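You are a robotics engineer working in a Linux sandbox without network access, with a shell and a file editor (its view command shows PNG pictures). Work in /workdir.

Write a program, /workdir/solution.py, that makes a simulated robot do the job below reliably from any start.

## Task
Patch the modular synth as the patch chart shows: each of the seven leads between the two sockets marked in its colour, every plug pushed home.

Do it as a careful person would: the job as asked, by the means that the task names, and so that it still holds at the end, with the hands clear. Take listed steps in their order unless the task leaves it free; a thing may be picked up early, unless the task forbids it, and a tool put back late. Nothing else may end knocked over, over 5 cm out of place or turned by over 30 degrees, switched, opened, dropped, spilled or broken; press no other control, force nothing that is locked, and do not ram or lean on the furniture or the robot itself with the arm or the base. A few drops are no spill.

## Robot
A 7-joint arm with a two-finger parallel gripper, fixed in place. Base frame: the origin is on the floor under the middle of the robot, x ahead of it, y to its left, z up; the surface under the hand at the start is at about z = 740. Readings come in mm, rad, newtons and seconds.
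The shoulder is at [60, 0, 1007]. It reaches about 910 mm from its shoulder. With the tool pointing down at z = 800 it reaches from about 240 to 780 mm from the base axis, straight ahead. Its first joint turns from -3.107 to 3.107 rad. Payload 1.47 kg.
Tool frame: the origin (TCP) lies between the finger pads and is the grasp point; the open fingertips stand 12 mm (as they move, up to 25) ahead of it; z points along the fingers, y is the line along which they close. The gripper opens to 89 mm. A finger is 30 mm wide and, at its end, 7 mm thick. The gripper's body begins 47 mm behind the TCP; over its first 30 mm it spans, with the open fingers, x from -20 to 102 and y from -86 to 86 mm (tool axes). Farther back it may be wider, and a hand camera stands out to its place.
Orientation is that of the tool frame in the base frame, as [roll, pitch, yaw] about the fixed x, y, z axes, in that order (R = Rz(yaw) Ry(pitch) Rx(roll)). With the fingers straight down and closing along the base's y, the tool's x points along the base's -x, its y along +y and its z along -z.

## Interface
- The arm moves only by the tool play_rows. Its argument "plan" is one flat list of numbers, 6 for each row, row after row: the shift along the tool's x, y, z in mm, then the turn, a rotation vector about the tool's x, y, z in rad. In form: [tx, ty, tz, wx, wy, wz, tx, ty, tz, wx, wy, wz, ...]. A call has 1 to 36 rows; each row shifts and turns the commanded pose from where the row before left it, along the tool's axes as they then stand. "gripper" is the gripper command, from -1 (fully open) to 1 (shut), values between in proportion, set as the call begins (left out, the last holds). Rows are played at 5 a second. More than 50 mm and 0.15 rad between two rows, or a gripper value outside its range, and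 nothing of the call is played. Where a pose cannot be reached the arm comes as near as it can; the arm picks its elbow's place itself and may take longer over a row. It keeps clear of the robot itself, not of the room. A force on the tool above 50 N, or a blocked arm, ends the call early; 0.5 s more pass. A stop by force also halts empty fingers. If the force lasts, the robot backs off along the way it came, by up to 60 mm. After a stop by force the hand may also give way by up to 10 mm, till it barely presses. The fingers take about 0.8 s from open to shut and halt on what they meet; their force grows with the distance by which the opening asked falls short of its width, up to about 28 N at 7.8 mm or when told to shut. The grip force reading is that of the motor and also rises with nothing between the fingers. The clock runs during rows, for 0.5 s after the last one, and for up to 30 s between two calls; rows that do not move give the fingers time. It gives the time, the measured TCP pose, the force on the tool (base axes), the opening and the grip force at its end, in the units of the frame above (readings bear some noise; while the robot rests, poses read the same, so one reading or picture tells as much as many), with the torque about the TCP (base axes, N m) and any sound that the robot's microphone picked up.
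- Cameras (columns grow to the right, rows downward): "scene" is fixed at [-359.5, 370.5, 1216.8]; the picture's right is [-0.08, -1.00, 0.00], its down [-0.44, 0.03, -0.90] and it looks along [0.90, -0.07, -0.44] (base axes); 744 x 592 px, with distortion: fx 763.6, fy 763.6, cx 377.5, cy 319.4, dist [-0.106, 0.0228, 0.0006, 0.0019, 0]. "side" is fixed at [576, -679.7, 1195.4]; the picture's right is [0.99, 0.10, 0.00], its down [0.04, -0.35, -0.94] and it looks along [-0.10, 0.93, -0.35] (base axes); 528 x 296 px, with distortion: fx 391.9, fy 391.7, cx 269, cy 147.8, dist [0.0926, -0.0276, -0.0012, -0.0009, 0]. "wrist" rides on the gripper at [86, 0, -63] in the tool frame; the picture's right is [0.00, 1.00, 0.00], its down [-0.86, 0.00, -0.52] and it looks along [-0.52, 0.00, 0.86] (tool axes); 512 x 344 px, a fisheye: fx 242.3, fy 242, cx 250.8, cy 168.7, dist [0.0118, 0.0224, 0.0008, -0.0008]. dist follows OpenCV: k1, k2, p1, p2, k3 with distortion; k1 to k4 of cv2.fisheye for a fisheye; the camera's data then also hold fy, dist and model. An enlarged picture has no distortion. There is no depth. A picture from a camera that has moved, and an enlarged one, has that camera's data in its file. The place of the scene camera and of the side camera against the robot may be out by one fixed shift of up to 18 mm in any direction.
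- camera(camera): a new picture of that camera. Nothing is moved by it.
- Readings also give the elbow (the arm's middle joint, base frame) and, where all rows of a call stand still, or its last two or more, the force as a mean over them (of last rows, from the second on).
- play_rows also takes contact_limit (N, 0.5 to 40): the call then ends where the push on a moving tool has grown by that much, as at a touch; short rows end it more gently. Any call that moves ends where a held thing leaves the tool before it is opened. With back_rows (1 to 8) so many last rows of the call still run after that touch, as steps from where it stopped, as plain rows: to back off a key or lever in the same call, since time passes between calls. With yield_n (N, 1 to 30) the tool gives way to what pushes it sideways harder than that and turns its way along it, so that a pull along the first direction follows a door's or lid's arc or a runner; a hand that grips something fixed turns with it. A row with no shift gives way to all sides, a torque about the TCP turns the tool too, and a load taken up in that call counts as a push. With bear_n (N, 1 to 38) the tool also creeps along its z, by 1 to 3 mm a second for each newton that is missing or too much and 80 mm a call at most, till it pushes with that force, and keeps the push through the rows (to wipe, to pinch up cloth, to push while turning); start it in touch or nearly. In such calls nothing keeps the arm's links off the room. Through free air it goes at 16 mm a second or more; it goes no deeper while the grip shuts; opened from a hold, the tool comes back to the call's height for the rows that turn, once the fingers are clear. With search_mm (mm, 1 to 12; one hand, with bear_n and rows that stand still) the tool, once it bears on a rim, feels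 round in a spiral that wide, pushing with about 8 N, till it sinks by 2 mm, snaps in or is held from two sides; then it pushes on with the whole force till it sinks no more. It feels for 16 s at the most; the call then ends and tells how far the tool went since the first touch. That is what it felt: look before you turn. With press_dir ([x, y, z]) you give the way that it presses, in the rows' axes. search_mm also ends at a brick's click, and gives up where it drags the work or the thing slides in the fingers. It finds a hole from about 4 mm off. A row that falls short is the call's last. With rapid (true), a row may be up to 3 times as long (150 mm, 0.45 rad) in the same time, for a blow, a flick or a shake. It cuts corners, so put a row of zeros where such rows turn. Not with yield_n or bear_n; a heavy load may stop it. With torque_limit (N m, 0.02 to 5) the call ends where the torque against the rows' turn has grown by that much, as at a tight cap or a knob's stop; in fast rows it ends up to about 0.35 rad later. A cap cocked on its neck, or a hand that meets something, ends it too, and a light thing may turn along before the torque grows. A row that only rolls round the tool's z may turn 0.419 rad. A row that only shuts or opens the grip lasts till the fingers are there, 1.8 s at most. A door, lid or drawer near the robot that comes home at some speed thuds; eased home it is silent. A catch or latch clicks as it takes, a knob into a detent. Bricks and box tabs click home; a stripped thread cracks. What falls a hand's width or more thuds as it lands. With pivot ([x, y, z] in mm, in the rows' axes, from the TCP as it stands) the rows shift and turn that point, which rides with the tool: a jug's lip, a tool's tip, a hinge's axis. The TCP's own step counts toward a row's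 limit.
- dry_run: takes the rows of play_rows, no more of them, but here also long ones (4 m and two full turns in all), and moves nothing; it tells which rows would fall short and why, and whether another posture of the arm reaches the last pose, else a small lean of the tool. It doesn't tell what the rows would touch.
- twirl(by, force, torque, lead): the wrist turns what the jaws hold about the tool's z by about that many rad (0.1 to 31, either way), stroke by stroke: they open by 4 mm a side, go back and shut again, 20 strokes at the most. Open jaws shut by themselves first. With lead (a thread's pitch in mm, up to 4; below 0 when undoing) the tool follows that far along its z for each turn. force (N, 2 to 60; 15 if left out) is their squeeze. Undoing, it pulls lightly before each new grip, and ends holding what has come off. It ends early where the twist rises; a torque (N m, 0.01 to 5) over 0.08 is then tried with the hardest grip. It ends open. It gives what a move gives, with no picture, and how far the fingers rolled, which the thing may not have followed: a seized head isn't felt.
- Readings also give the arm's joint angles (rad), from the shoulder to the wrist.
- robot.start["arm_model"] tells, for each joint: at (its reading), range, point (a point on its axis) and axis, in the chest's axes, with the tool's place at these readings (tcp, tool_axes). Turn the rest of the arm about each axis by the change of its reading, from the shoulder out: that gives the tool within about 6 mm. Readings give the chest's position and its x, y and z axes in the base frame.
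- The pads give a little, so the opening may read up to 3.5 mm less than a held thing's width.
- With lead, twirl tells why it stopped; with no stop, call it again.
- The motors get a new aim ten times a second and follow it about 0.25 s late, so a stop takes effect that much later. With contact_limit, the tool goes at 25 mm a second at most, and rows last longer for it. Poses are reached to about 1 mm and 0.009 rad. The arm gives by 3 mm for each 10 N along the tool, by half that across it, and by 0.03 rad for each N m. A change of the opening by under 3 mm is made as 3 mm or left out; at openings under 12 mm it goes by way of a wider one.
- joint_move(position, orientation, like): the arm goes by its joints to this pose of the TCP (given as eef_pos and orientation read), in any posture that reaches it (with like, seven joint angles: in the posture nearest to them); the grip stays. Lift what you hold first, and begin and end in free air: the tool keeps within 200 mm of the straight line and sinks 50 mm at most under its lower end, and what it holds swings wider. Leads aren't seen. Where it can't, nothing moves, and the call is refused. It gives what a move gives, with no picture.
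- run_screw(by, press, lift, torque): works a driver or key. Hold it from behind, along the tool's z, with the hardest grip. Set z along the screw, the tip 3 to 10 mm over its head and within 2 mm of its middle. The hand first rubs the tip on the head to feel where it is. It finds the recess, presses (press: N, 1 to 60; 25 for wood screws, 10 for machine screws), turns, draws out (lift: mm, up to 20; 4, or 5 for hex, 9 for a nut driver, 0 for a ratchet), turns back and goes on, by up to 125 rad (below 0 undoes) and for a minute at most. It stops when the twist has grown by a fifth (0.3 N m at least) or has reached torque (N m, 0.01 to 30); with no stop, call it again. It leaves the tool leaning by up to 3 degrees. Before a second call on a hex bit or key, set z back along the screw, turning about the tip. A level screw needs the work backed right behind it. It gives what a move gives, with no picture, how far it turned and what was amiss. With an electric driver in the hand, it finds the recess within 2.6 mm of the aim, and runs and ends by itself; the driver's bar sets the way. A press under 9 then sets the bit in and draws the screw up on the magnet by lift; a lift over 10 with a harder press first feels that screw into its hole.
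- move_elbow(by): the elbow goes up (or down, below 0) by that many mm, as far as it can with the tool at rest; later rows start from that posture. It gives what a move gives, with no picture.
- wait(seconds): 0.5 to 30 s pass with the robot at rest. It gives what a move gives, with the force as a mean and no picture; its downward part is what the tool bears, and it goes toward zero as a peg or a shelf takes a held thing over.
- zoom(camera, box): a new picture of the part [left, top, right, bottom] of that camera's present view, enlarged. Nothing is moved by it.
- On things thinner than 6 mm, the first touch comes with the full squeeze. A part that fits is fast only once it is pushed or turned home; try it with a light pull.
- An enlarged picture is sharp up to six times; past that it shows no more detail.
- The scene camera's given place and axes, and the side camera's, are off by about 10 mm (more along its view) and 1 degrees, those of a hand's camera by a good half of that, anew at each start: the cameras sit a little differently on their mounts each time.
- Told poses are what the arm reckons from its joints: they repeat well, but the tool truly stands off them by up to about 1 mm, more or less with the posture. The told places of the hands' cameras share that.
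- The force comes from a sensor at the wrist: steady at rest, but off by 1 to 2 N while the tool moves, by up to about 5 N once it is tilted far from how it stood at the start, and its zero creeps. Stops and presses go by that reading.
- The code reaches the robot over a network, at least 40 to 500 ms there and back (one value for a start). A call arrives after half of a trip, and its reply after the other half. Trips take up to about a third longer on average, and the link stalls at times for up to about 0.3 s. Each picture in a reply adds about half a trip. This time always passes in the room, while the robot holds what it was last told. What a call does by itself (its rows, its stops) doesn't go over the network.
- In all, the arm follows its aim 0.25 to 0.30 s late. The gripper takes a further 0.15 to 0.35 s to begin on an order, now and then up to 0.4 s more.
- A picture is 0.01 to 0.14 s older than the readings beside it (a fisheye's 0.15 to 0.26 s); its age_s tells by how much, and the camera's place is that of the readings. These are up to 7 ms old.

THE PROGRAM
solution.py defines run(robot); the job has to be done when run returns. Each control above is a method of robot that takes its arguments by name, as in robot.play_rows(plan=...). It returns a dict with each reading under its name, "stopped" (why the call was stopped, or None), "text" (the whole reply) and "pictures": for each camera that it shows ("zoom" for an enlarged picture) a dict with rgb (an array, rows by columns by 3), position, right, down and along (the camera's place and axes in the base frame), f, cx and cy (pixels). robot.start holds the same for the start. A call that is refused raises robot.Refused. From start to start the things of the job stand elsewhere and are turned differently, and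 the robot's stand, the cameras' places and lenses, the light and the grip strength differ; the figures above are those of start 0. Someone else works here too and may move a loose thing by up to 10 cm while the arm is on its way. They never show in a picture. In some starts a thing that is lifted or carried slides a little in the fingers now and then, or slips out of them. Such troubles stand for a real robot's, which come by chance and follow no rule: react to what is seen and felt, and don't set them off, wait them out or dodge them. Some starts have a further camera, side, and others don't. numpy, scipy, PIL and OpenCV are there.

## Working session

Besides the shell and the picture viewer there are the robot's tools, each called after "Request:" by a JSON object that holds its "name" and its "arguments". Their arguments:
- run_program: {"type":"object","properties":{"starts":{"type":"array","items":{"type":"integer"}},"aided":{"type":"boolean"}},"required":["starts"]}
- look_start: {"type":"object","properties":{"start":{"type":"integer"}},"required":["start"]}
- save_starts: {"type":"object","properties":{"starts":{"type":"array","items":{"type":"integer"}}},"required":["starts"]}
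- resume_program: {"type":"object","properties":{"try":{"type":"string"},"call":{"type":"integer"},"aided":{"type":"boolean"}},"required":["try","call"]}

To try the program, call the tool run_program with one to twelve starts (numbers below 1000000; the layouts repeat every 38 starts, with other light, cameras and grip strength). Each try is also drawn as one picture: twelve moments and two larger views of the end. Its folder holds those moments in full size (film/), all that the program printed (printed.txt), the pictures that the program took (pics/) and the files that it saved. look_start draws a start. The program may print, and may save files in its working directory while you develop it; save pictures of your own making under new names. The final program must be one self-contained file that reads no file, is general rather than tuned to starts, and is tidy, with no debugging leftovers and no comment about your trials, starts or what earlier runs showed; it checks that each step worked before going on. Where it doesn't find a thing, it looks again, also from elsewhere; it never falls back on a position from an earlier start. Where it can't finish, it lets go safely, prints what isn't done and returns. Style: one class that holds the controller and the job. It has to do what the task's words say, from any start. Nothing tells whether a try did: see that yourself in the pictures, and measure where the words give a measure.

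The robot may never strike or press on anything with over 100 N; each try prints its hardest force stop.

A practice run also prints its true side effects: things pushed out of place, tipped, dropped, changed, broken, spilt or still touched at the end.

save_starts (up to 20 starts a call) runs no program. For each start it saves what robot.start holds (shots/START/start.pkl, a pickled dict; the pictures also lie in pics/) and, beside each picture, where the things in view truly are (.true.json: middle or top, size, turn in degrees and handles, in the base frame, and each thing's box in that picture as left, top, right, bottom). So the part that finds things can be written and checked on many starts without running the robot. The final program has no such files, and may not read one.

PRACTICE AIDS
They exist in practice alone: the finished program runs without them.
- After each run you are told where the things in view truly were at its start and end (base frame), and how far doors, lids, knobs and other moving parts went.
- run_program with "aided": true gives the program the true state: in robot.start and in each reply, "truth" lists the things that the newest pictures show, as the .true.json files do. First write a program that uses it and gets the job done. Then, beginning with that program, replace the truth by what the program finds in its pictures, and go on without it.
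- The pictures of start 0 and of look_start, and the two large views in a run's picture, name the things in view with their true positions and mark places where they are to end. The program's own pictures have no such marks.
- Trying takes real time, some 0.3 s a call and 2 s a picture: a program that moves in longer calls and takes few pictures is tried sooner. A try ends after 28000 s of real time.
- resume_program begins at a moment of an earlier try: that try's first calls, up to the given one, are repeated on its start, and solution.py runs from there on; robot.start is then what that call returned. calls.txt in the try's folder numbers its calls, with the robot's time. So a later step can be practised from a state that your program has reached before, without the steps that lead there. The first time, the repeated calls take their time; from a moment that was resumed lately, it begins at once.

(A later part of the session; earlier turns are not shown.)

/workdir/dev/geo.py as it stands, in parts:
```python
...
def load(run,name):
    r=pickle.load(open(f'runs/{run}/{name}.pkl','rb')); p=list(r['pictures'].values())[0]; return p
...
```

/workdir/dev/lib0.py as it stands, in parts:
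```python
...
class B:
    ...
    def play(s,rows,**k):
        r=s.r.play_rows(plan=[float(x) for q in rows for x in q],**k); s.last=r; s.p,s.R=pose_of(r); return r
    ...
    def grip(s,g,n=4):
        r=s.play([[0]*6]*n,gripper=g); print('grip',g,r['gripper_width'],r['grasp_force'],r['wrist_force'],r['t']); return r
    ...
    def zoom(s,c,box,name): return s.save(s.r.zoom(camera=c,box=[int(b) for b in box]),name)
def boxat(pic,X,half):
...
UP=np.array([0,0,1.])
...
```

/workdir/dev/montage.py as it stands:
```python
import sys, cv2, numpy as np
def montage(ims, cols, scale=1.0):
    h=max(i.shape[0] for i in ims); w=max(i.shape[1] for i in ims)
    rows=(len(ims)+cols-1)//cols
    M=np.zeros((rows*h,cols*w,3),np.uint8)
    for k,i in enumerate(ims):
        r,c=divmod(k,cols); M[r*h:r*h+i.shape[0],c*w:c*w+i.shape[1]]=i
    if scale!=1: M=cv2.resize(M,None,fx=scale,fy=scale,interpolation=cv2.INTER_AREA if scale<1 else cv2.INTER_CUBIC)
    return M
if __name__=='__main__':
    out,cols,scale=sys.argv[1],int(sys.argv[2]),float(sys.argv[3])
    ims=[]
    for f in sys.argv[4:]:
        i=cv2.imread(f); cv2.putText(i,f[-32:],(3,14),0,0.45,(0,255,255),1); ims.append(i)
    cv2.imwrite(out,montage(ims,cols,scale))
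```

Request:
{"name": "run_program", "arguments": {"starts": [0]}}

```text
start 0: the program ran to its end; ended at 32 s after 24 calls; force stops 0; side effects: mod yellow lead a is still touched; picture: runs/004_start0/film.png
truly, at the start (base frame, mm): red patch lead middle [283.0, 505.0, 742.0]; red patch plug middle [331.0, 419.0, 745.0], turned -135.0 degrees; red patch plug middle [364.0, 448.0, 745.0], turned -135.0 degrees; yellow patch lead middle [489.0, -21.0, 742.0]; yellow patch plug middle [442.0, 67.0, 745.0], turned -162.0 degrees; yellow patch plug middle [485.0, 79.0, 745.0], turned -162.0 degrees; purple patch lead middle [802.0, -9.0, 742.0]; purple patch plug middle [735.0, 65.0, 745.0], turned -148.0 degrees; purple patch plug middle [773.0, 86.0, 745.0], turned -147.0 degrees; blue patch lead middle [153.0, 332.0, 742.0]; blue patch plug middle [233.0, 273.0, 745.0], turned -111.0 degrees; blue patch plug middle [250.0, 314.0, 745.0], turned -111.0 degrees; green patch lead middle [442.0, 588.0, 742.0]; green patch plug middle [495.0, 503.0, 745.0], turned -132.0 degrees; green patch plug middle [526.0, 534.0, 745.0], turned -132.0 degrees; orange patch lead middle [719.0, -47.0, 742.0]
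truly, at the end (base frame, mm): red patch lead middle [283.0, 505.0, 742.0]; red patch plug middle [331.0, 419.0, 745.0], turned -135.0 degrees; red patch plug middle [364.0, 448.0, 745.0], turned -135.0 degrees; yellow patch lead middle [533.0, 240.0, 832.0]; yellow patch plug middle [502.0, 249.0, 830.0], turned 49.0 degrees; yellow patch plug middle [479.0, 147.0, 759.0], turned -12.0 degrees; purple patch lead middle [802.0, -9.0, 742.0]; purple patch plug middle [735.0, 65.0, 745.0], turned -148.0 degrees; purple patch plug middle [773.0, 86.0, 745.0], turned -147.0 degrees; blue patch lead middle [153.0, 332.0, 742.0]; blue patch plug middle [233.0, 273.0, 745.0], turned -111.0 degrees; blue patch plug middle [250.0, 314.0, 745.0], turned -111.0 degrees; green patch lead middle [442.0, 588.0, 742.0]; green patch plug middle [495.0, 503.0, 745.0], turned -132.0 degrees; green patch plug middle [526.0, 534.0, 745.0], turned -132.0 degrees; orange patch lead middle [719.0, -47.0, 742.0]
e now lies on the row's line, as far along as the tool got
   q [0.23, 0.03, -0.225, 2.717, 0.0, 0.396, -1.88] [121.1, 2.1, 1297.9] [-0.01, 0.02, 0.0] ["stopped in row 8: the force on the tool changed by as much as was asked; the commanded pose now lies on the row's line, as far along as the tool got"]
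go [400.   0. 800.] err [-0.8 -0.4 -0.5] [ 2.39 -0.9   0.04] F [-0.4, 0.0, -0.1] w 22.1 0.0 t 7.3 None
   q [0.22, -0.099, -0.229, 2.712, -0.04, 0.524, -1.857] [83.9, -6.9, 1304.0] [0.0, -0.03, 0.0] []
go [448.38  47.36 825.99] err [0.92 0.04 1.11] [ 3.88 -5.86  4.27] F [1.2, -0.2, -0.4] w 22.1 0.2 t 9.9 None
   q [-0.042, 0.476, -0.298, 2.073, 0.871, 1.536, -2.737] [238.0, -22.9, 1243.9] [0.01, 0.08, 0.11] []
go [448.38  47.36 773.99] err [ 0.02 -0.16 -0.39] [ 3.74  4.13 -0.11] F [1.2, -0.1, -0.5] w 22.1 0.0 t 12.0 None
   q [-0.065, 0.609, -0.267, 2.047, 0.908, 1.471, -2.808] [267.9, -26.9, 1218.1] [0.03, 0.09, 0.12] []
go [448.38  47.36 760.99] err [-0.58  0.44  4.81] [-5.89  4.76 -3.06] F [1.0, -0.2, 0.1] w 22.1 0.0 t 14.8 stopped in row 10: the force on the tool changed by as much as was asked; the commanded pose now lies on the row's line, as far along as the tool got
   q [-0.038, 0.627, -0.29, 2.046, 0.923, 1.464, -2.819] [272.1, -23.2, 1214.9] [0.02, 0.07, 0.1] ["stopped in row 10: the force on the tool changed by as much as was asked; the commanded pose now lies on the row's line, as far along as the tool got"]
go [447.8  47.8 766.6] err [ 0.1 -0.2  0.3] [ 3.39 -4.45 -2.14] F [1.3, 0.1, -0.3] w 22.1 0.1 t 16.8 None
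   q [-0.042, 0.625, -0.288, 2.049, 0.927, 1.466, -2.833] [270.8, -24.0, 1215.1] [0.0, 0.1, 0.15] []
grip 1 10.4 27.9 [1.3, 0.0, -0.4] 19.4
   q [-0.042, 0.625, -0.288, 2.049, 0.927, 1.466, -2.831] [270.8, -24.0, 1215.1] [0.02, 0.1, 0.14] ['mean force: [1.28, 0.02, -0.38]']
go [447.9  47.7 846.9] err [-0.2 -0.6  0.5] [-2.78  1.51  6.02] F [1.0, 0.2, -0.7] w 10.4 27.7 t 21.8 None
   q [-0.037, 0.426, -0.307, 2.08, 0.85, 1.559, -2.695] [225.9, -21.8, 1253.0] [0.02, 0.09, 0.11] []
sock [501.28 249.76 789.5 ]
go [448.12 188.65 870.15] err [ 0.08  1.35 -0.75] [ 1.94  0.14 -0.43] F [-0.6, 0.7, -1.9] w 10.4 27.5 t 28.5 None
   q [-1.494, 0.525, 1.698, 2.667, -0.944, 0.215, -2.986] [123.0, -136.9, 1264.2] [0.0, -0.14, -0.05] []
go [487.5  233.92 850.15] err [ 0.6  -1.52  0.85] [ 4.22  2.74 -2.42] F [-0.7, 1.0, -1.5] w 10.4 28.1 t 30.2 None
   q [-1.019, 0.557, 1.323, 2.459, -1.141, 0.225, -2.761] [189.8, -114.8, 1249.0] [-0.05, -0.14, -0.07] []
```

```bash
cd /workdir; head -8 runs/004_start0/printed.txt | cut -c1-200; P=runs/004_start0/pics; ls $P/*.png | tr '\n' ' '; python3 dev/montage.py dev/out/m.png 4 0.68 $(ls $P/*.png | tail -n +4)
```

```text
go [400.   0. 900.] err [-0.4 -0.1 -0.5] [ 5.25  0.02 -2.96] F [0.0, -0.1, -0.1] w 22.1 0.1 t 2.5 None
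   q [0.206, -0.36, -0.204, 2.599, -0.086, 0.899, -1.815] [7.9, -22.0, 1299.0] [0.01, 0.0, 0.0] []
go [400.   0. 775.] err [ 1.  -1.3  0.1] [-6.17  2.82  0.03] F [-0.4, 0.0, 0.2] w 22.1 0.1 t 3.9 None
   q [0.229, -0.003, -0.23, 2.712, -0.019, 0.436, -1.871] [111.1, -0.1, 1299.9] [0.0, -0.06, -0.01] []
go [400.   0. 755.] err [ 0.5 -0.1 10.5] [-7.15 -0.65  0.04] F [0.0, 0.1, 0.7] w 22.1 0.1 t 6.3 stopped in row 8: the force on the tool changed by as much as was asked; the commanded pose now lies on 
   q [0.23, 0.03, -0.225, 2.717, 0.0, 0.396, -1.88] [121.1, 2.1, 1297.9] [-0.01, 0.02, 0.0] ["stopped in row 8: the force on the tool changed by as much as was asked; the commanded pose now lies on th
go [400.   0. 800.] err [-0.8 -0.4 -0.5] [ 2.39 -0.9   0.04] F [-0.4, 0.0, -0.1] w 22.1 0.0 t 7.3 None
   q [0.22, -0.099, -0.229, 2.712, -0.04, 0.524, -1.857] [83.9, -6.9, 1304.0] [0.0, -0.03, 0.0] []
runs/004_start0/pics/000_scene.png runs/004_start0/pics/000_side.png runs/004_start0/pics/000_wrist.png runs/004_start0/pics/007_zoom.png runs/004_start0/pics/008_wrist.png runs/004_start0/pics/012_zoom.png runs/004_start0/pics/013_zoom.png runs/004_start0/pics/017_zoom.png runs/004_start0/pics/018_zoom.png runs/004_start0/pics/020_zoom.png runs/004_start0/pics/021_zoom.png runs/004_start0/pics/025_scene.png runs/004_start0/pics/026_zoom.png runs/004_start0/pics/027_zoom.png runs/004_start0/pics/028_zoom.png 
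```

View /workdir/dev/out/m.png

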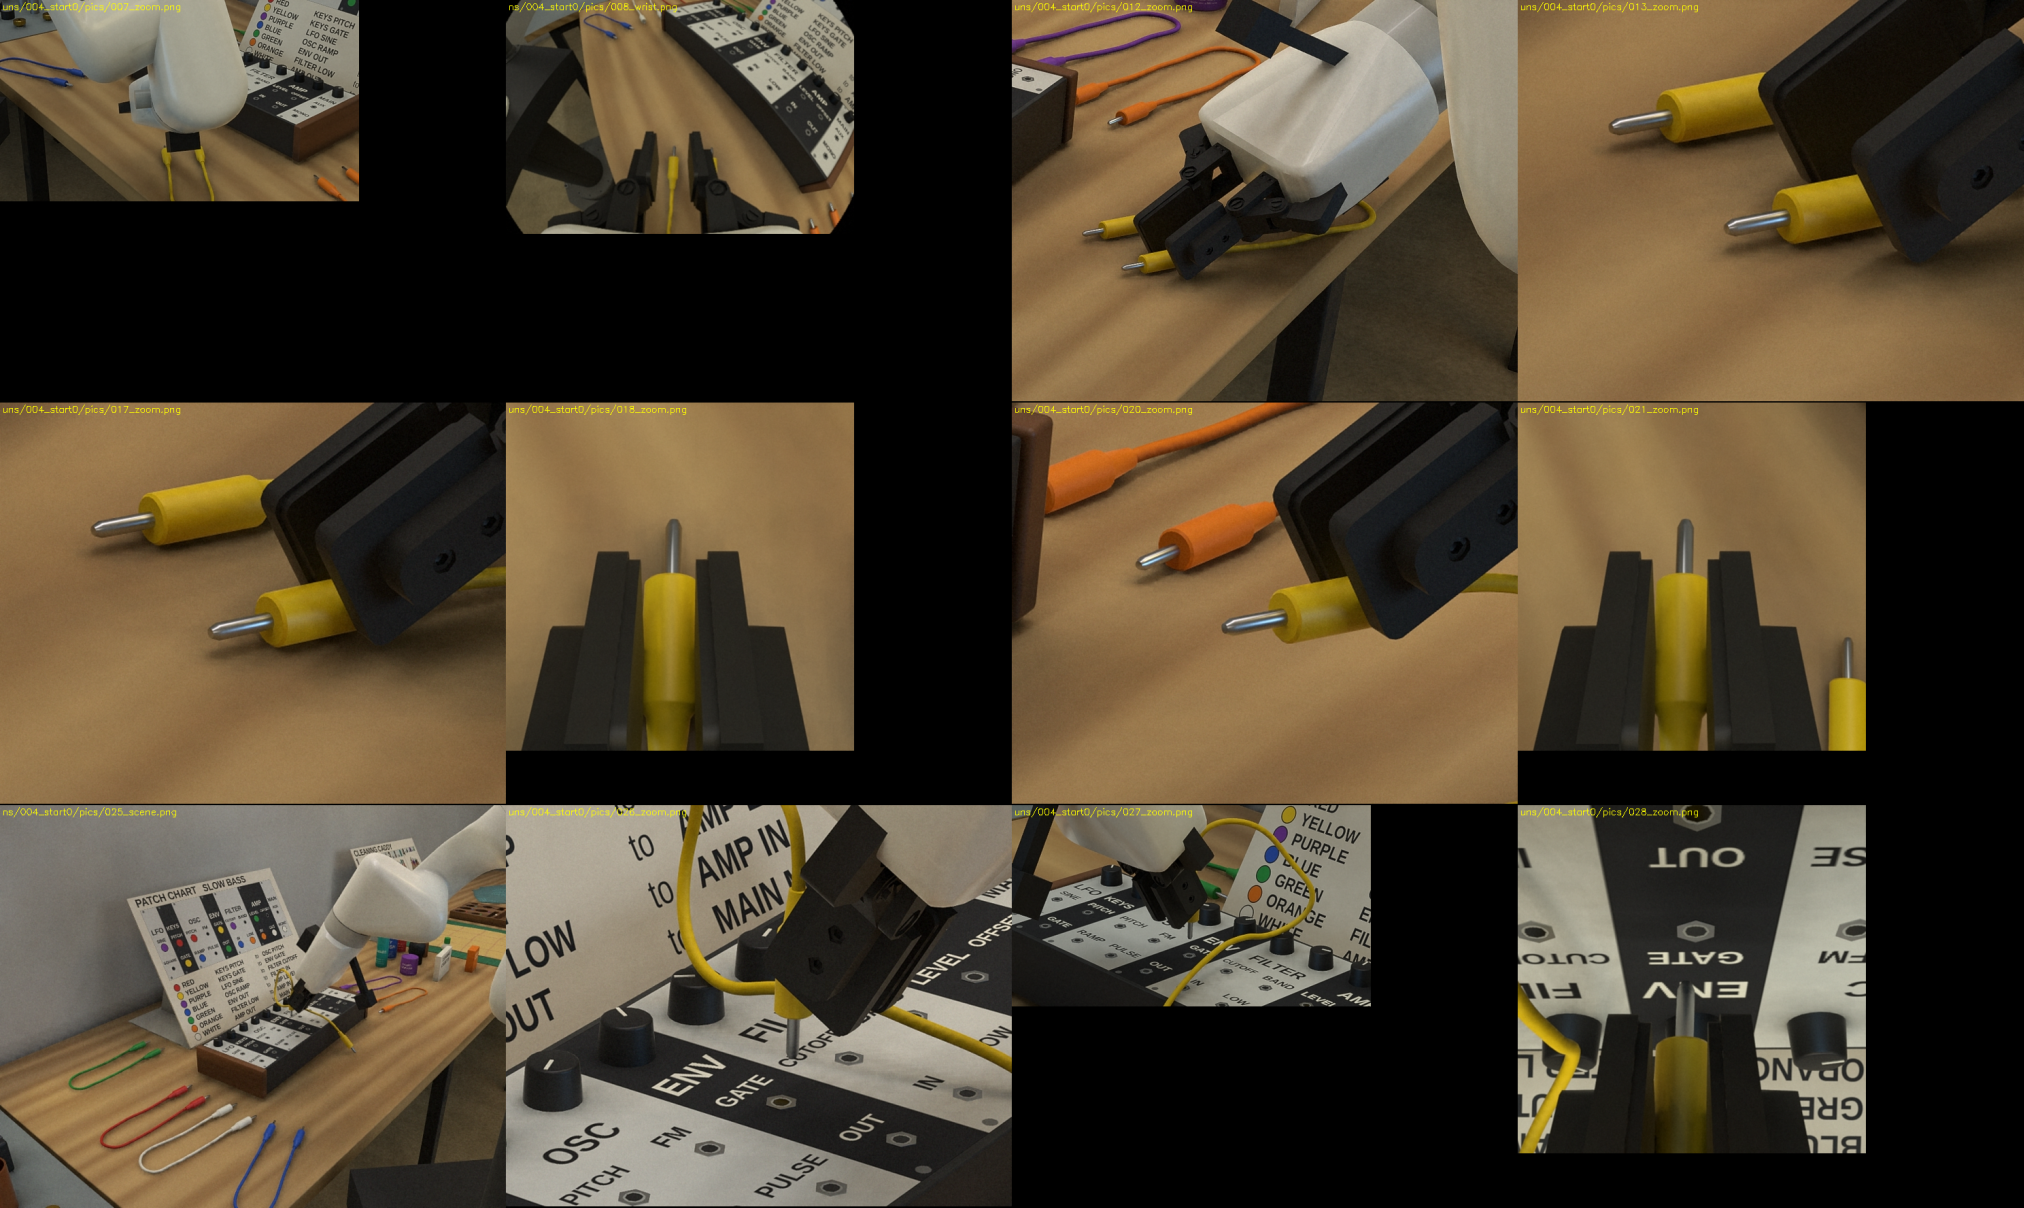

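```bash
cd /workdir; cat >> dev/lib0.py <<'E'
def rel(b,d,n=1,still=0,**k):
    p=b.p.copy(); d=np.array(d,float)
    r=b.play([list(b.R.T@d/n)+[0,0,0]]*n+[[0]*6]*still,**k)
    print('rel',d,'->',b.p-p,b.p,'F',r['wrist_force'],r['ft_torque'],'w',r['gripper_width'],r['t'],[l for l in r['text'].split('\n') if not l.startswith(('t:','eef','orie','wrist_f','ft_','gripper_w','grasp_f','joint','elbow','chest','truth','mean'))])
    return r
E
cat > dev/e3.py <<'E'
def run(robot):
    b=B(robot); P=pickle.load(open('/workdir/shots/0/start.pkl','rb'))['pictures']
    u=np.array([0.7545,-0.6564,0]); v=np.array([0.6564,0.7545,0]); s=np.array([501.28,249.76,789.5])
    rel(b,[0.4,3,-11],3,2)
    b.zoom('scene',boxat(P['scene'],s+UP*15,45),'j')
    b.zoom('wrist',[210,140,290,220],'l')
    for i in range(22):
        r=rel(b,[0,0,-1],1,2)
        if i in (5,12): b.zoom('wrist',[210,140,290,220],'l')
        if r['wrist_force'][2]>22: break
    b.zoom('scene',boxat(P['scene'],s+UP*15,45),'j')
    b.zoom('wrist',[210,140,290,220],'l')
E
cat dev/lib0.py dev/e3.py > solution.py
```

```text
(no output)
```

Request:
{"name": "resume_program", "arguments": {"try": "004_start0", "call": 20}}

```text
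start 0: the program ran to its end; ended at 67 s after 29 calls; force stops 0; side effects: mod yellow lead a is still touched; picture: runs/005_start0/film.png
truly, at the start (base frame, mm): red patch lead middle [283.0, 505.0, 742.0]; red patch plug middle [331.0, 419.0, 745.0], turned -135.0 degrees; red patch plug middle [364.0, 448.0, 745.0], turned -135.0 degrees; yellow patch lead middle [489.0, -21.0, 742.0]; yellow patch plug middle [442.0, 67.0, 745.0], turned -162.0 degrees; yellow patch plug middle [485.0, 79.0, 745.0], turned -162.0 degrees; purple patch lead middle [802.0, -9.0, 742.0]; purple patch plug middle [735.0, 65.0, 745.0], turned -148.0 degrees; purple patch plug middle [773.0, 86.0, 745.0], turned -147.0 degrees; blue patch lead middle [153.0, 332.0, 742.0]; blue patch plug middle [233.0, 273.0, 745.0], turned -111.0 degrees; blue patch plug middle [250.0, 314.0, 745.0], turned -111.0 degrees; green patch lead middle [442.0, 588.0, 742.0]; green patch plug middle [495.0, 503.0, 745.0], turned -132.0 degrees; green patch plug middle [526.0, 534.0, 745.0], turned -132.0 degrees; orange patch lead middle [719.0, -47.0, 742.0]
truly, at the end (base frame, mm): red patch lead middle [283.0, 505.0, 742.0]; red patch plug middle [331.0, 419.0, 745.0], turned -135.0 degrees; red patch plug middle [364.0, 448.0, 745.0], turned -135.0 degrees; yellow patch lead middle [535.0, 239.0, 826.0]; yellow patch plug middle [502.0, 253.0, 809.0], turned 49.0 degrees; yellow patch plug middle [478.0, 148.0, 759.0], turned -1.0 degrees; purple patch lead middle [802.0, -9.0, 742.0]; purple patch plug middle [735.0, 65.0, 745.0], turned -148.0 degrees; purple patch plug middle [773.0, 86.0, 745.0], turned -147.0 degrees; blue patch lead middle [153.0, 332.0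, 742.0]; blue patch plug middle [233.0, 273.0, 745.0], turned -111.0 degrees; blue patch plug middle [250.0, 314.0, 745.0], turned -111.0 degrees; green patch lead middle [442.0, 588.0, 742.0]; green patch plug middle [495.0, 503.0, 745.0], turned -132.0 degrees; green patch plug middle [526.0, 534.0, 745.0], turned -132.0 degrees; orange patch lead middle [719.0, -47.0, 742.0]
l [ 0.  0. -1.] -> [-0.3 -0.1 -1.3] [488.1 236.  838.3] F [-0.6, 1.1, -1.6] [-0.06, -0.12, -0.07] w 10.4 34.4 []
rel [ 0.  0. -1.] -> [ 0.5  0.  -0.7] [488.6 236.  837.6] F [-0.8, 1.1, -1.6] [-0.06, -0.16, -0.08] w 10.4 35.9 []
rel [ 0.  0. -1.] -> [-0.4  0.2 -1.1] [488.2 236.2 836.5] F [-0.7, 1.2, -1.5] [-0.08, -0.15, -0.09] w 10.4 37.3 []
rel [ 0.  0. -1.] -> [-0.3 -0.2 -0.5] [487.9 236.  836. ] F [-1.2, 0.5, 0.4] [-0.01, -0.16, -0.07] w 10.4 38.7 []
rel [ 0.  0. -1.] -> [0.1 0.  0. ] [488. 236. 836.] F [-2.9, -0.2, 2.3] [-0.02, -0.1, -0.06] w 10.4 40.1 []
rel [ 0.  0. -1.] -> [ 0.1 -0.3 -0.2] [488.1 235.7 835.8] F [-2.1, -0.4, 4.0] [0.03, -0.15, -0.05] w 10.4 41.6 []
rel [ 0.  0. -1.] -> [ 0.1  0.6 -2.2] [488.2 236.3 833.6] F [-2.2, 0.4, 1.5] [0.02, -0.11, -0.03] w 10.4 43.5 []
rel [ 0.  0. -1.] -> [-0.2  0.1 -0.3] [488.  236.4 833.3] F [-2.0, -0.3, 3.6] [0.0, -0.17, -0.06] w 10.4 44.9 []
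rel [ 0.  0. -1.] -> [ 0.5  0.5 -0.7] [488.5 236.9 832.6] F [-3.1, 0.1, 5.2] [0.03, -0.13, -0.04] w 10.4 46.4 []
rel [ 0.  0. -1.] -> [ 0.  -0.1  0. ] [488.5 236.8 832.6] F [-2.1, 0.6, 5.8] [0.09, -0.17, -0.03] w 10.4 47.8 []
rel [ 0.  0. -1.] -> [-0.4  0.1 -1.4] [488.1 236.9 831.2] F [-1.5, 0.9, 4.9] [0.04, -0.16, -0.05] w 10.4 49.2 []
rel [ 0.  0. -1.] -> [ 0.1 -0.1 -1.4] [488.2 236.8 829.8] F [-1.5, 0.9, 4.8] [0.06, -0.18, -0.04] w 10.4 50.6 []
rel [ 0.  0. -1.] -> [ 0.  -0.1  0. ] [488.2 236.7 829.8] F [-1.7, 0.6, 5.6] [0.09, -0.18, -0.03] w 10.4 52.1 []
rel [ 0.  0. -1.] -> [-0.1  0.   0. ] [488.1 236.7 829.8] F [-2.7, 0.0, 8.2] [0.09, -0.2, -0.04] w 10.4 54.0 []
rel [ 0.  0. -1.] -> [ 0.   0.  -0.1] [488.1 236.7 829.7] F [-3.3, -0.5, 10.6] [0.12, -0.19, -0.02] w 10.4 55.5 []
rel [ 0.  0. -1.] -> [ 0.   0.1 -0.4] [488.1 236.8 829.3] F [-4.3, -1.4, 13.0] [0.17, -0.23, -0.02] w 9.9 56.9 []
rel [ 0.  0. -1.] -> [ 0.4  0.2 -0.1] [488.5 237.  829.2] F [-4.9, -2.1, 15.1] [0.17, -0.25, -0.04] w 9.9 58.4 []
rel [ 0.  0. -1.] -> [ 0.2  0.3 -0.2] [488.7 237.3 829. ] F [-5.1, -2.6, 16.3] [0.23, -0.29, -0.04] w 10.4 59.8 []
rel [ 0.  0. -1.] -> [-0.2 -0.1 -0.6] [488.5 237.2 828.4] F [-5.9, -3.1, 18.3] [0.25, -0.31, -0.04] w 10.4 61.3 []
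rel [ 0.  0. -1.] -> [ 0.1  0.1 -0.4] [488.6 237.3 828. ] F [-6.2, -3.1, 18.4] [0.27, -0.33, -0.04] w 10.4 62.7 []
rel [ 0.  0. -1.] -> [ 0.4  0.3 -0.7] [489.  237.6 827.3] F [-6.4, -2.9, 19.7] [0.28, -0.32, -0.03] w 10.4 64.2 []
rel [ 0.  0. -1.] -> [ 0.   0.  -0.1] [489.  237.6 827.2] F [-6.3, -2.1, 20.8] [0.31, -0.31, -0.01] w 10.4 65.6 []
```

```bash
cd /workdir; head -2 runs/005_start0/printed.txt | cut -c1-200; P=runs/005_start0/pics; python3 dev/montage.py dev/out/m.png 3 0.8 $(ls $P/*zoom.png)
```

```text
rel [  0.4   3.  -11. ] -> [  0.3   3.6 -11.3] [488.4 236.1 839.6] F [-0.7, 1.0, -1.6] [-0.04, -0.14, -0.07] w 10.4 32.1 []
rel [ 0.  0. -1.] -> [-0.3 -0.1 -1.3] [488.1 236.  838.3] F [-0.6, 1.1, -1.6] [-0.06, -0.12, -0.07] w 10.4 34.4 []
```

View /workdir/dev/out/m.png

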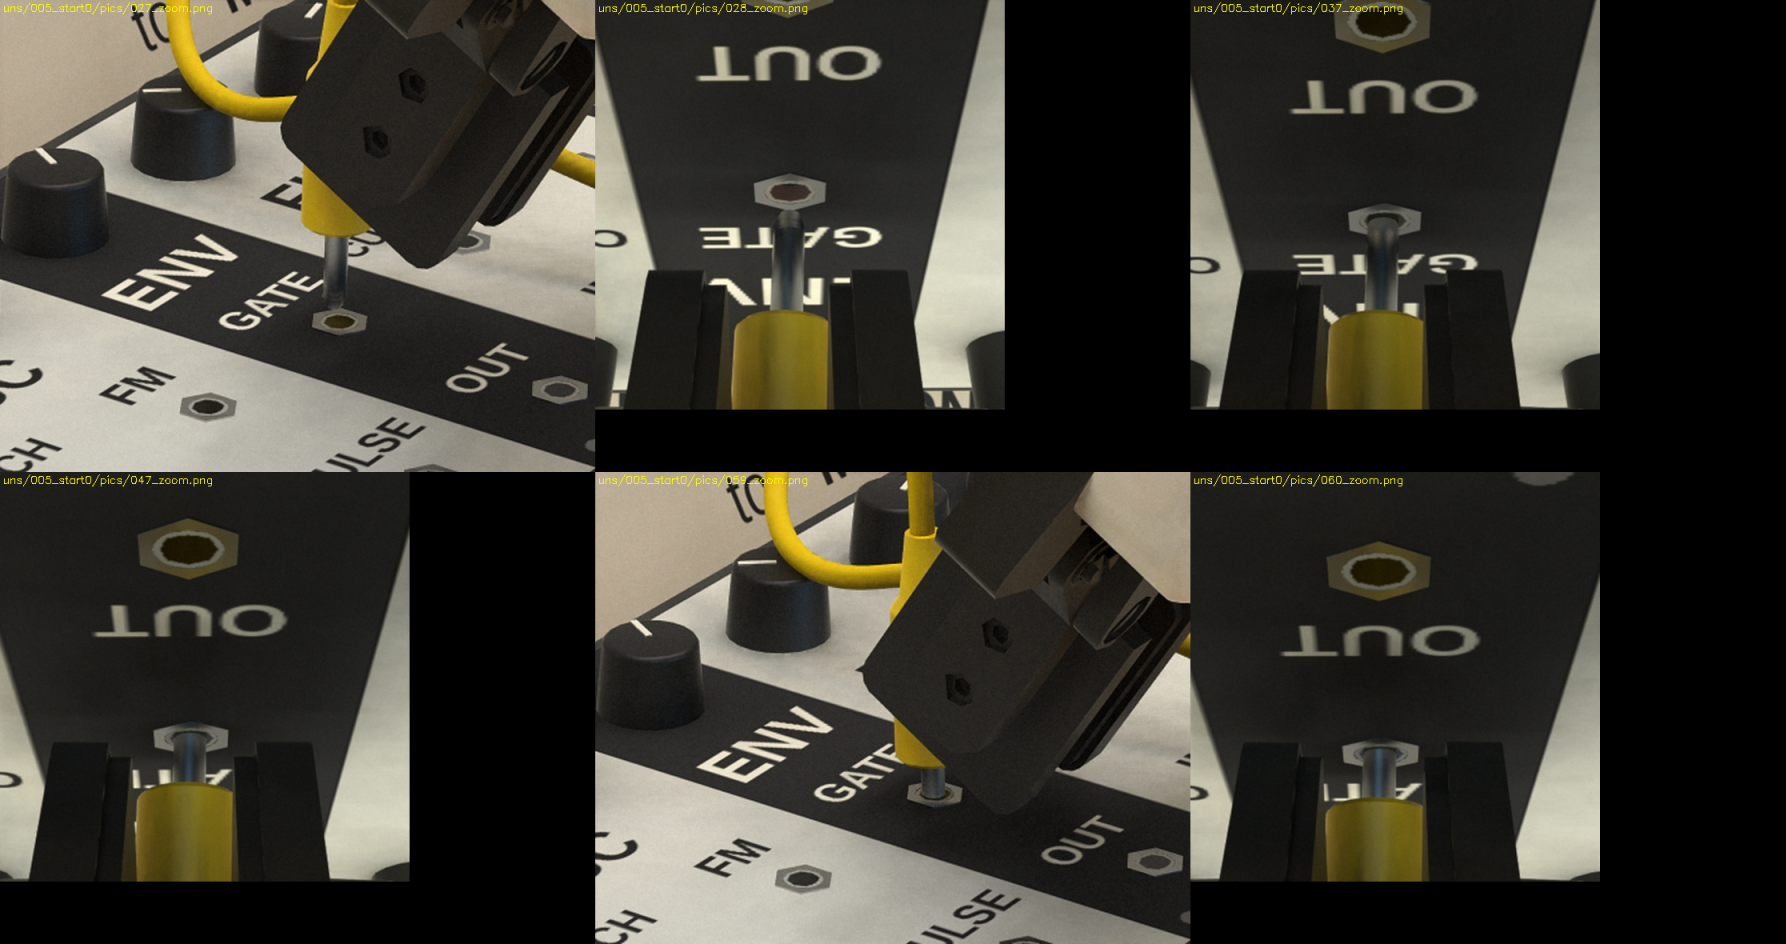

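```bash
cd /workdir; cat runs/005_start0/calls.txt | tr '\n' ';'; cat >> dev/lib0.py <<'E'
def T(b,name):
    r=b.r.camera(camera='side')
    for t in r.get('truth',[]):
        if t['name']==name+' patch plug': print('   T',t)
E
cat > dev/e3.py <<'E'
def run(robot):
    b=B(robot); P=pickle.load(open('/workdir/shots/0/start.pkl','rb'))['pictures']
    u=np.array([0.7545,-0.6564,0]); v=np.array([0.6564,0.7545,0]); s=np.array([501.28,249.76,789.5])
    print(b.R.T@-UP, np.degrees(np.arctan2(*(b.R.T@-UP)[[0,2]])))
    T(b,'yellow')
    rel(b,[0.4,3,-11],3,2)
    T(b,'yellow')
    b.zoom('side',boxat(P['side'],s+UP*25,60),'j')
    rel(b,[0,0,0],0,10,bear_n=14,search_mm=3,press_dir=list(b.R.T@-UP))
    T(b,'yellow')
    b.zoom('side',boxat(P['side'],s+UP*25,60),'j')
    b.zoom('scene',boxat(P['scene'],s+UP*15,45),'j')
    b.zoom('wrist',[210,140,290,220],'l')
E
cat dev/lib0.py dev/e3.py > solution.py
```

```text
1 2.5 s play_rows;2 3.9 s play_rows;3 6.3 s play_rows;4 7.3 s play_rows;5 9.9 s play_rows;6 10.2 s zoom;7 10.7 s camera;8 12.0 s play_rows;9 14.8 s play_rows;10 15.1 s zoom;11 15.6 s zoom;12 16.8 s play_rows;13 19.4 s play_rows;14 19.8 s zoom;15 20.2 s zoom;16 21.8 s play_rows;17 22.1 s zoom;18 22.5 s zoom;19 28.5 s play_rows;20 30.2 s play_rows;21 32.1 s play_rows;22 32.4 s zoom;23 32.9 s zoom;24 34.4 s play_rows;25 35.9 s play_rows;26 37.3 s play_rows;27 38.7 s play_rows;28 40.1 s play_rows;29 41.6 s play_rows;30 41.9 s zoom;31 43.5 s play_rows;32 44.9 s play_rows;33 46.4 s play_rows;34 47.8 s play_rows;35 49.2 s play_rows;36 50.6 s play_rows;37 52.1 s play_rows;38 52.5 s zoom;39 54.0 s play_rows;40 55.5 s play_rows;41 56.9 s play_rows;42 58.4 s play_rows;43 59.8 s play_rows;44 61.3 s play_rows;45 62.7 s play_rows;46 64.2 s play_rows;47 65.6 s play_rows;48 65.9 s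 zoom;49 66.4 s zoom;
```

Request:
{"name": "resume_program", "arguments": {"try": "004_start0", "call": 20, "aided": true}}

```text
start 0: the program ran to its end; ended at 38 s after 9 calls; force stops 0; side effects: mod yellow lead a is still touched; picture: runs/006_start0/film.png
truly, at the start (base frame, mm): red patch lead middle [283.0, 505.0, 742.0]; red patch plug middle [331.0, 419.0, 745.0], turned -135.0 degrees; red patch plug middle [364.0, 448.0, 745.0], turned -135.0 degrees; yellow patch lead middle [489.0, -21.0, 742.0]; yellow patch plug middle [442.0, 67.0, 745.0], turned -162.0 degrees; yellow patch plug middle [485.0, 79.0, 745.0], turned -162.0 degrees; purple patch lead middle [802.0, -9.0, 742.0]; purple patch plug middle [735.0, 65.0, 745.0], turned -148.0 degrees; purple patch plug middle [773.0, 86.0, 745.0], turned -147.0 degrees; blue patch lead middle [153.0, 332.0, 742.0]; blue patch plug middle [233.0, 273.0, 745.0], turned -111.0 degrees; blue patch plug middle [250.0, 314.0, 745.0], turned -111.0 degrees; green patch lead middle [442.0, 588.0, 742.0]; green patch plug middle [495.0, 503.0, 745.0], turned -132.0 degrees; green patch plug middle [526.0, 534.0, 745.0], turned -132.0 degrees; orange patch lead middle [719.0, -47.0, 742.0]
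truly, at the end (base frame, mm): red patch lead middle [283.0, 505.0, 742.0]; red patch plug middle [331.0, 419.0, 745.0], turned -135.0 degrees; red patch plug middle [364.0, 448.0, 745.0], turned -135.0 degrees; yellow patch lead middle [538.0, 238.0, 826.0]; yellow patch plug middle [501.0, 253.0, 809.0], turned 49.0 degrees; yellow patch plug middle [476.0, 152.0, 766.0], turned 4.0 degrees; purple patch lead middle [802.0, -9.0, 742.0]; purple patch plug middle [735.0, 65.0, 745.0], turned -148.0 degrees; purple patch plug middle [773.0, 86.0, 745.0], turned -147.0 degrees; blue patch lead middle [153.0, 332.0, 742.0]; blue patch plug middle [233.0, 273.0, 745.0], turned -111.0 degrees; blue patch plug middle [250.0, 314.0, 745.0], turned -111.0 degrees; green patch lead middle [442.0, 588.0, 742.0]; green patch plug middle [495.0, 503.0, 745.0], turned -132.0 degrees; green patch plug middle [526.0, 534.0, 745.0], turned -132.0 degrees; orange patch lead middle [719.0, -47.0, 742.0]
[ 0.5  -0.    0.87] 30.080672871825307
   T {'name': 'yellow patch plug', 'centre': [502.0, 249.0, 830.0], 'size': [10.0, 10.0, 50.0], 'yaw': 49.0, 'tilt': 2, 'foot_top_z': [805.0, 856.0]}
   T {'name': 'yellow patch plug', 'centre': [479.0, 147.0, 759.0], 'size': [10.0, 10.0, 50.0], 'yaw': -12.0, 'tilt': 42, 'foot_top_z': [736.0, 782.0]}
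rel [  0.4   3.  -11. ] -> [  0.3   3.8 -11.1] [488.4 236.3 839.8] F [-0.8, 1.0, -1.6] [-0.04, -0.14, -0.09] w 10.4 32.5 []
   T {'name': 'yellow patch plug', 'centre': [502.0, 253.0, 819.0], 'size': [10.0, 10.0, 50.0], 'yaw': 49.0, 'tilt': 2, 'foot_top_z': [794.0, 845.0]}
   T {'name': 'yellow patch plug', 'centre': [478.0, 148.0, 759.0], 'size': [10.0, 10.0, 50.0], 'yaw': 0.0, 'tilt': 41, 'foot_top_z': [736.0, 783.0]}
solution.py:48: RuntimeWarning: invalid value encountered in divide
  r=b.play([list(b.R.T@d/n)+[0,0,0]]*n+[[0]*6]*still,**k)
rel [0. 0. 0.] -> [ -0.5   0.  -11.7] [487.9 236.3 828.1] F [-0.1, 1.7, -1.5] [-0.01, -0.17, -0.08] w 9.9 36.5 ['the tool went since the first touch: [-0.6, -0.5, -7.9]', 'stopped in row 10: it sank and bears again, or is held from two sides; the commanded pose is now the measured one']
   T {'name': 'yellow patch plug', 'centre': [501.0, 253.0, 809.0], 'size': [10.0, 10.0, 50.0], 'yaw': 49.0, 'tilt': 2, 'foot_top_z': [784.0, 834.0]}
   T {'name': 'yellow patch plug', 'centre': [476.0, 152.0, 766.0], 'size': [10.0, 10.0, 50.0], 'yaw': 4.0, 'tilt': 47, 'foot_top_z': [744.0, 788.0]}
```

```bash
cd /workdir; cat runs/006_start0/calls.txt | tail -10| tr '\n' ';'; P=runs/006_start0/pics; python3 dev/montage.py dev/out/m.png 4 0.7 $(ls $P/*zoom.png)
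cat > dev/e3.py <<'E'
def run(robot):
    b=B(robot); P=pickle.load(open('/workdir/shots/0/start.pkl','rb'))['pictures']
    u=np.array([0.7545,-0.6564,0]); v=np.array([0.6564,0.7545,0]); s=np.array([501.28,249.76,789.5])
    b.grip(0.6,5)
    T(b,'yellow')
    b.zoom('scene',boxat(P['scene'],s+UP*15,45),'j')
    rel(b,v*17+UP*9,3,1)
    b.grip(1,5)
    T(b,'yellow')
    b.zoom('scene',boxat(P['scene'],s+UP*15,45),'j')
    for i in range(12):
        r=rel(b,[0,0,-1.5],1,1)
        if r['wrist_force'][2]>35: break
    T(b,'yellow')
    b.zoom('scene',boxat(P['scene'],s+UP*15,45),'j')
    b.zoom('wrist',[210,140,290,220],'l')
E
cat dev/lib0.py dev/e3.py > solution.py
```

```text
20 30.2 s play_rows;21 30.5 s camera;22 32.5 s play_rows;23 32.8 s camera;24 33.2 s zoom;25 36.5 s play_rows;26 36.8 s camera;27 37.3 s zoom;28 37.7 s zoom;29 38.2 s zoom;
```

Request:
{"name": "resume_program", "arguments": {"try": "006_start0", "call": 25, "aided": true}}

```text
start 0: the program ran to its end; ended at 61 s after 22 calls; force stops 0; side effects: mod yellow lead a is still touched; picture: runs/007_start0/film.png
truly, at the start (base frame, mm): red patch lead middle [283.0, 505.0, 742.0]; red patch plug middle [331.0, 419.0, 745.0], turned -135.0 degrees; red patch plug middle [364.0, 448.0, 745.0], turned -135.0 degrees; yellow patch lead middle [489.0, -21.0, 742.0]; yellow patch plug middle [442.0, 67.0, 745.0], turned -162.0 degrees; yellow patch plug middle [485.0, 79.0, 745.0], turned -162.0 degrees; purple patch lead middle [802.0, -9.0, 742.0]; purple patch plug middle [735.0, 65.0, 745.0], turned -148.0 degrees; purple patch plug middle [773.0, 86.0, 745.0], turned -147.0 degrees; blue patch lead middle [153.0, 332.0, 742.0]; blue patch plug middle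 [233.0, 273.0, 745.0], turned -111.0 degrees; blue patch plug middle [250.0, 314.0, 745.0], turned -111.0 degrees; green patch lead middle [442.0, 588.0, 742.0]; green patch plug middle [495.0, 503.0, 745.0], turned -132.0 degrees; green patch plug middle [526.0, 534.0, 745.0], turned -132.0 degrees; orange patch lead middle [719.0, -47.0, 742.0]
truly, at the end (base frame, mm): red patch lead middle [283.0, 505.0, 742.0]; red patch plug middle [331.0, 419.0, 745.0], turned -135.0 degrees; red patch plug middle [364.0, 448.0, 745.0], turned -135.0 degrees; yellow patch lead middle [538.0, 238.0, 825.0]; yellow patch plug middle [502.0, 253.0, 808.0], turned 49.0 degrees; yellow patch plug middle [476.0, 152.0, 766.0], turned 4.0 degrees; purple patch lead middle [802.0, -9.0, 742.0]; purple patch plug middle [735.0, 65.0, 745.0], turned -148.0 degrees; purple patch plug middle [773.0, 86.0, 745.0], turned -147.0 degrees; blue patch lead middle [153.0, 332.0, 742.0]; blue patch plug middle [233.0, 273.0, 745.0], turned -111.0 degrees; blue patch plug middle [250.0, 314.0, 745.0], turned -111.0 degrees; green patch lead middle [442.0, 588.0, 742.0]; green patch plug middle [495.0, 503.0, 745.0], turned -132.0 degrees; green patch plug middle [526.0, 534.0, 745.0], turned -132.0 degrees; orange patch lead middle [719.0, -47.0, 742.0]
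grip 0.6 17.9 0.1 [-0.6, 1.0, -1.5] 38.9
   T {'name': 'yellow patch plug', 'centre': [501.0, 253.0, 809.0], 'size': [10.0, 10.0, 50.0], 'yaw': 49.0, 'tilt': 2, 'foot_top_z': [784.0, 834.0]}
   T {'name': 'yellow patch plug', 'centre': [476.0, 152.0, 766.0], 'size': [10.0, 10.0, 50.0], 'yaw': 4.0, 'tilt': 47, 'foot_top_z': [744.0, 788.0]}
rel [11.16 12.83  9.  ] -> [11.8 12.7  9.2] [499.4 248.8 837.2] F [-0.7, 1.0, -1.8] [-0.01, -0.17, -0.07] w 17.9 41.5 []
grip 1 10.4 27.7 [-0.7, 1.0, -1.7] 43.7
   T {'name': 'yellow patch plug', 'centre': [501.0, 253.0, 809.0], 'size': [10.0, 10.0, 50.0], 'yaw': 49.0, 'tilt': 2, 'foot_top_z': [784.0, 834.0]}
   T {'name': 'yellow patch plug', 'centre': [476.0, 152.0, 766.0], 'size': [10.0, 10.0, 50.0], 'yaw': 4.0, 'tilt': 47, 'foot_top_z': [744.0, 788.0]}
rel [ 0.   0.  -1.5] -> [0. 0. 0.] [499.2 248.8 837. ] F [-1.3, 0.5, 1.2] [-0.04, -0.12, -0.08] w 10.4 45.9 []
rel [ 0.   0.  -1.5] -> [-0.1  0.1  0. ] [499.1 248.9 837. ] F [-2.7, -1.2, 6.4] [-0.08, -0.09, -0.08] w 10.4 47.1 []
rel [ 0.   0.  -1.5] -> [ 0.   0.4 -0.1] [499.1 249.3 836.9] F [-3.7, -2.5, 11.1] [-0.13, -0.04, -0.07] w 9.9 48.4 []
rel [ 0.   0.  -1.5] -> [0.  0.3 0. ] [499.1 249.6 836.9] F [-4.4, -3.4, 13.5] [-0.13, -0.03, -0.07] w 9.9 49.6 []
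rel [ 0.   0.  -1.5] -> [ 0.1  0.2 -0.1] [499.2 249.8 836.8] F [-5.1, -4.0, 16.0] [-0.12, -0.04, -0.07] w 9.9 50.8 []
rel [ 0.   0.  -1.5] -> [ 0.1  0.3 -0.2] [499.3 250.1 836.6] F [-6.2, -4.8, 20.9] [-0.12, -0.03, -0.08] w 9.9 52.1 []
rel [ 0.   0.  -1.5] -> [ 0.1  0.  -0.2] [499.4 250.1 836.4] F [-6.3, -4.2, 22.9] [-0.06, -0.03, -0.05] w 9.9 53.3 []
rel [ 0.   0.  -1.5] -> [0. 0. 0.] [499.4 250.1 836.4] F [-7.2, -5.2, 25.4] [-0.04, -0.05, -0.06] w 9.9 54.6 []
rel [ 0.   0.  -1.5] -> [ 0.   0.1 -0.8] [499.4 250.2 835.6] F [-7.5, -5.7, 28.8] [-0.04, -0.05, -0.06] w 9.9 55.9 []
rel [ 0.   0.  -1.5] -> [ 0.1  0.4 -1. ] [499.5 250.6 834.6] F [-7.9, -6.4, 31.4] [-0.03, -0.03, -0.08] w 9.9 57.1 []
rel [ 0.   0.  -1.5] -> [ 0.1  0.  -0.8] [499.6 250.6 833.8] F [-8.0, -6.5, 31.5] [-0.04, -0.05, -0.08] w 9.9 58.3 []
rel [ 0.   0.  -1.5] -> [ 0.   0.3 -1. ] [499.6 250.9 832.8] F [-6.2, -6.0, 31.6] [0.0, -0.09, -0.07] w 9.9 59.6 []
   T {'name': 'yellow patch plug', 'centre': [502.0, 253.0, 809.0], 'size': [10.0, 10.0, 50.0], 'yaw': 49.0, 'tilt': 4, 'foot_top_z': [783.0, 834.0]}
   T {'name': 'yellow patch plug', 'centre': [476.0, 152.0, 766.0], 'size': [10.0, 10.0, 50.0], 'yaw': 4.0, 'tilt': 47, 'foot_top_z': [744.0, 788.0]}
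```

```bash
cd /workdir; python3 dev/montage.py dev/out/m.png 4 0.68 $(ls runs/006_start0/pics/*zoom.png runs/007_start0/pics/*zoom.png)
```

```text
(no output)
```

View /workdir/dev/out/m.png

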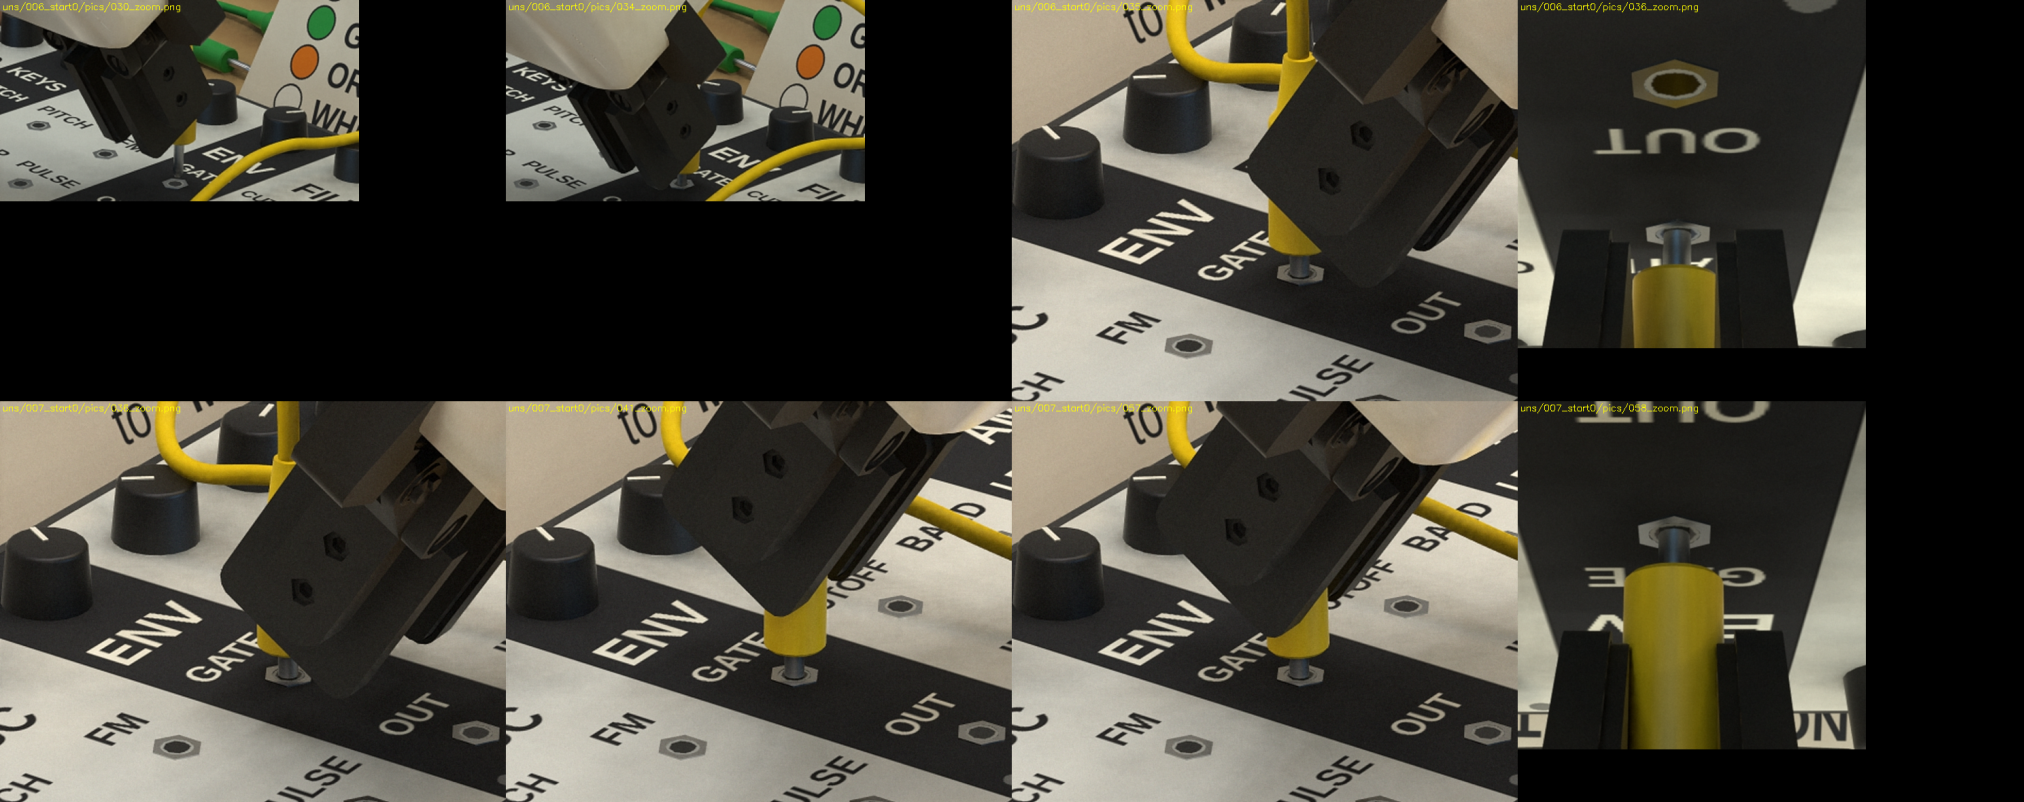

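```bash
cd /workdir; cat runs/007_start0/calls.txt | tail -23| tr '\n' ';'
cat > dev/e3.py <<'E'
def run(robot):
    b=B(robot); P=pickle.load(open('/workdir/shots/0/start.pkl','rb'))['pictures']
    u=np.array([0.7545,-0.6564,0]); v=np.array([0.6564,0.7545,0]); s=np.array([501.28,249.76,789.5])
    F0=np.array([-0.7,1.0,-1.7])
    for i in range(4):
        r=rel(b,[0,0,0.8],1,1)
    T(b,'yellow')
    lat=np.zeros(3)
    for i in range(16):
        r=rel(b,lat+[0,0,-1.2],1,1)
        F=np.array(r['wrist_force'])-F0; lat=F*[1,1,0]*0.35
        if r['wrist_force'][2]>35: break
    T(b,'yellow')
    b.zoom('scene',boxat(P['scene'],s+UP*15,45),'j')
    b.zoom('wrist',[210,140,290,220],'l')
E
cat dev/lib0.py dev/e3.py > solution.py
```

```text
25 36.5 s play_rows;26 38.9 s play_rows;27 39.2 s camera;28 39.7 s zoom;29 41.5 s play_rows;30 43.7 s play_rows;31 44.0 s camera;32 44.5 s zoom;33 45.9 s play_rows;34 47.1 s play_rows;35 48.4 s play_rows;36 49.6 s play_rows;37 50.8 s play_rows;38 52.1 s play_rows;39 53.3 s play_rows;40 54.6 s play_rows;41 55.9 s play_rows;42 57.1 s play_rows;43 58.3 s play_rows;44 59.6 s play_rows;45 59.9 s camera;46 60.4 s zoom;47 60.8 s zoom;
```

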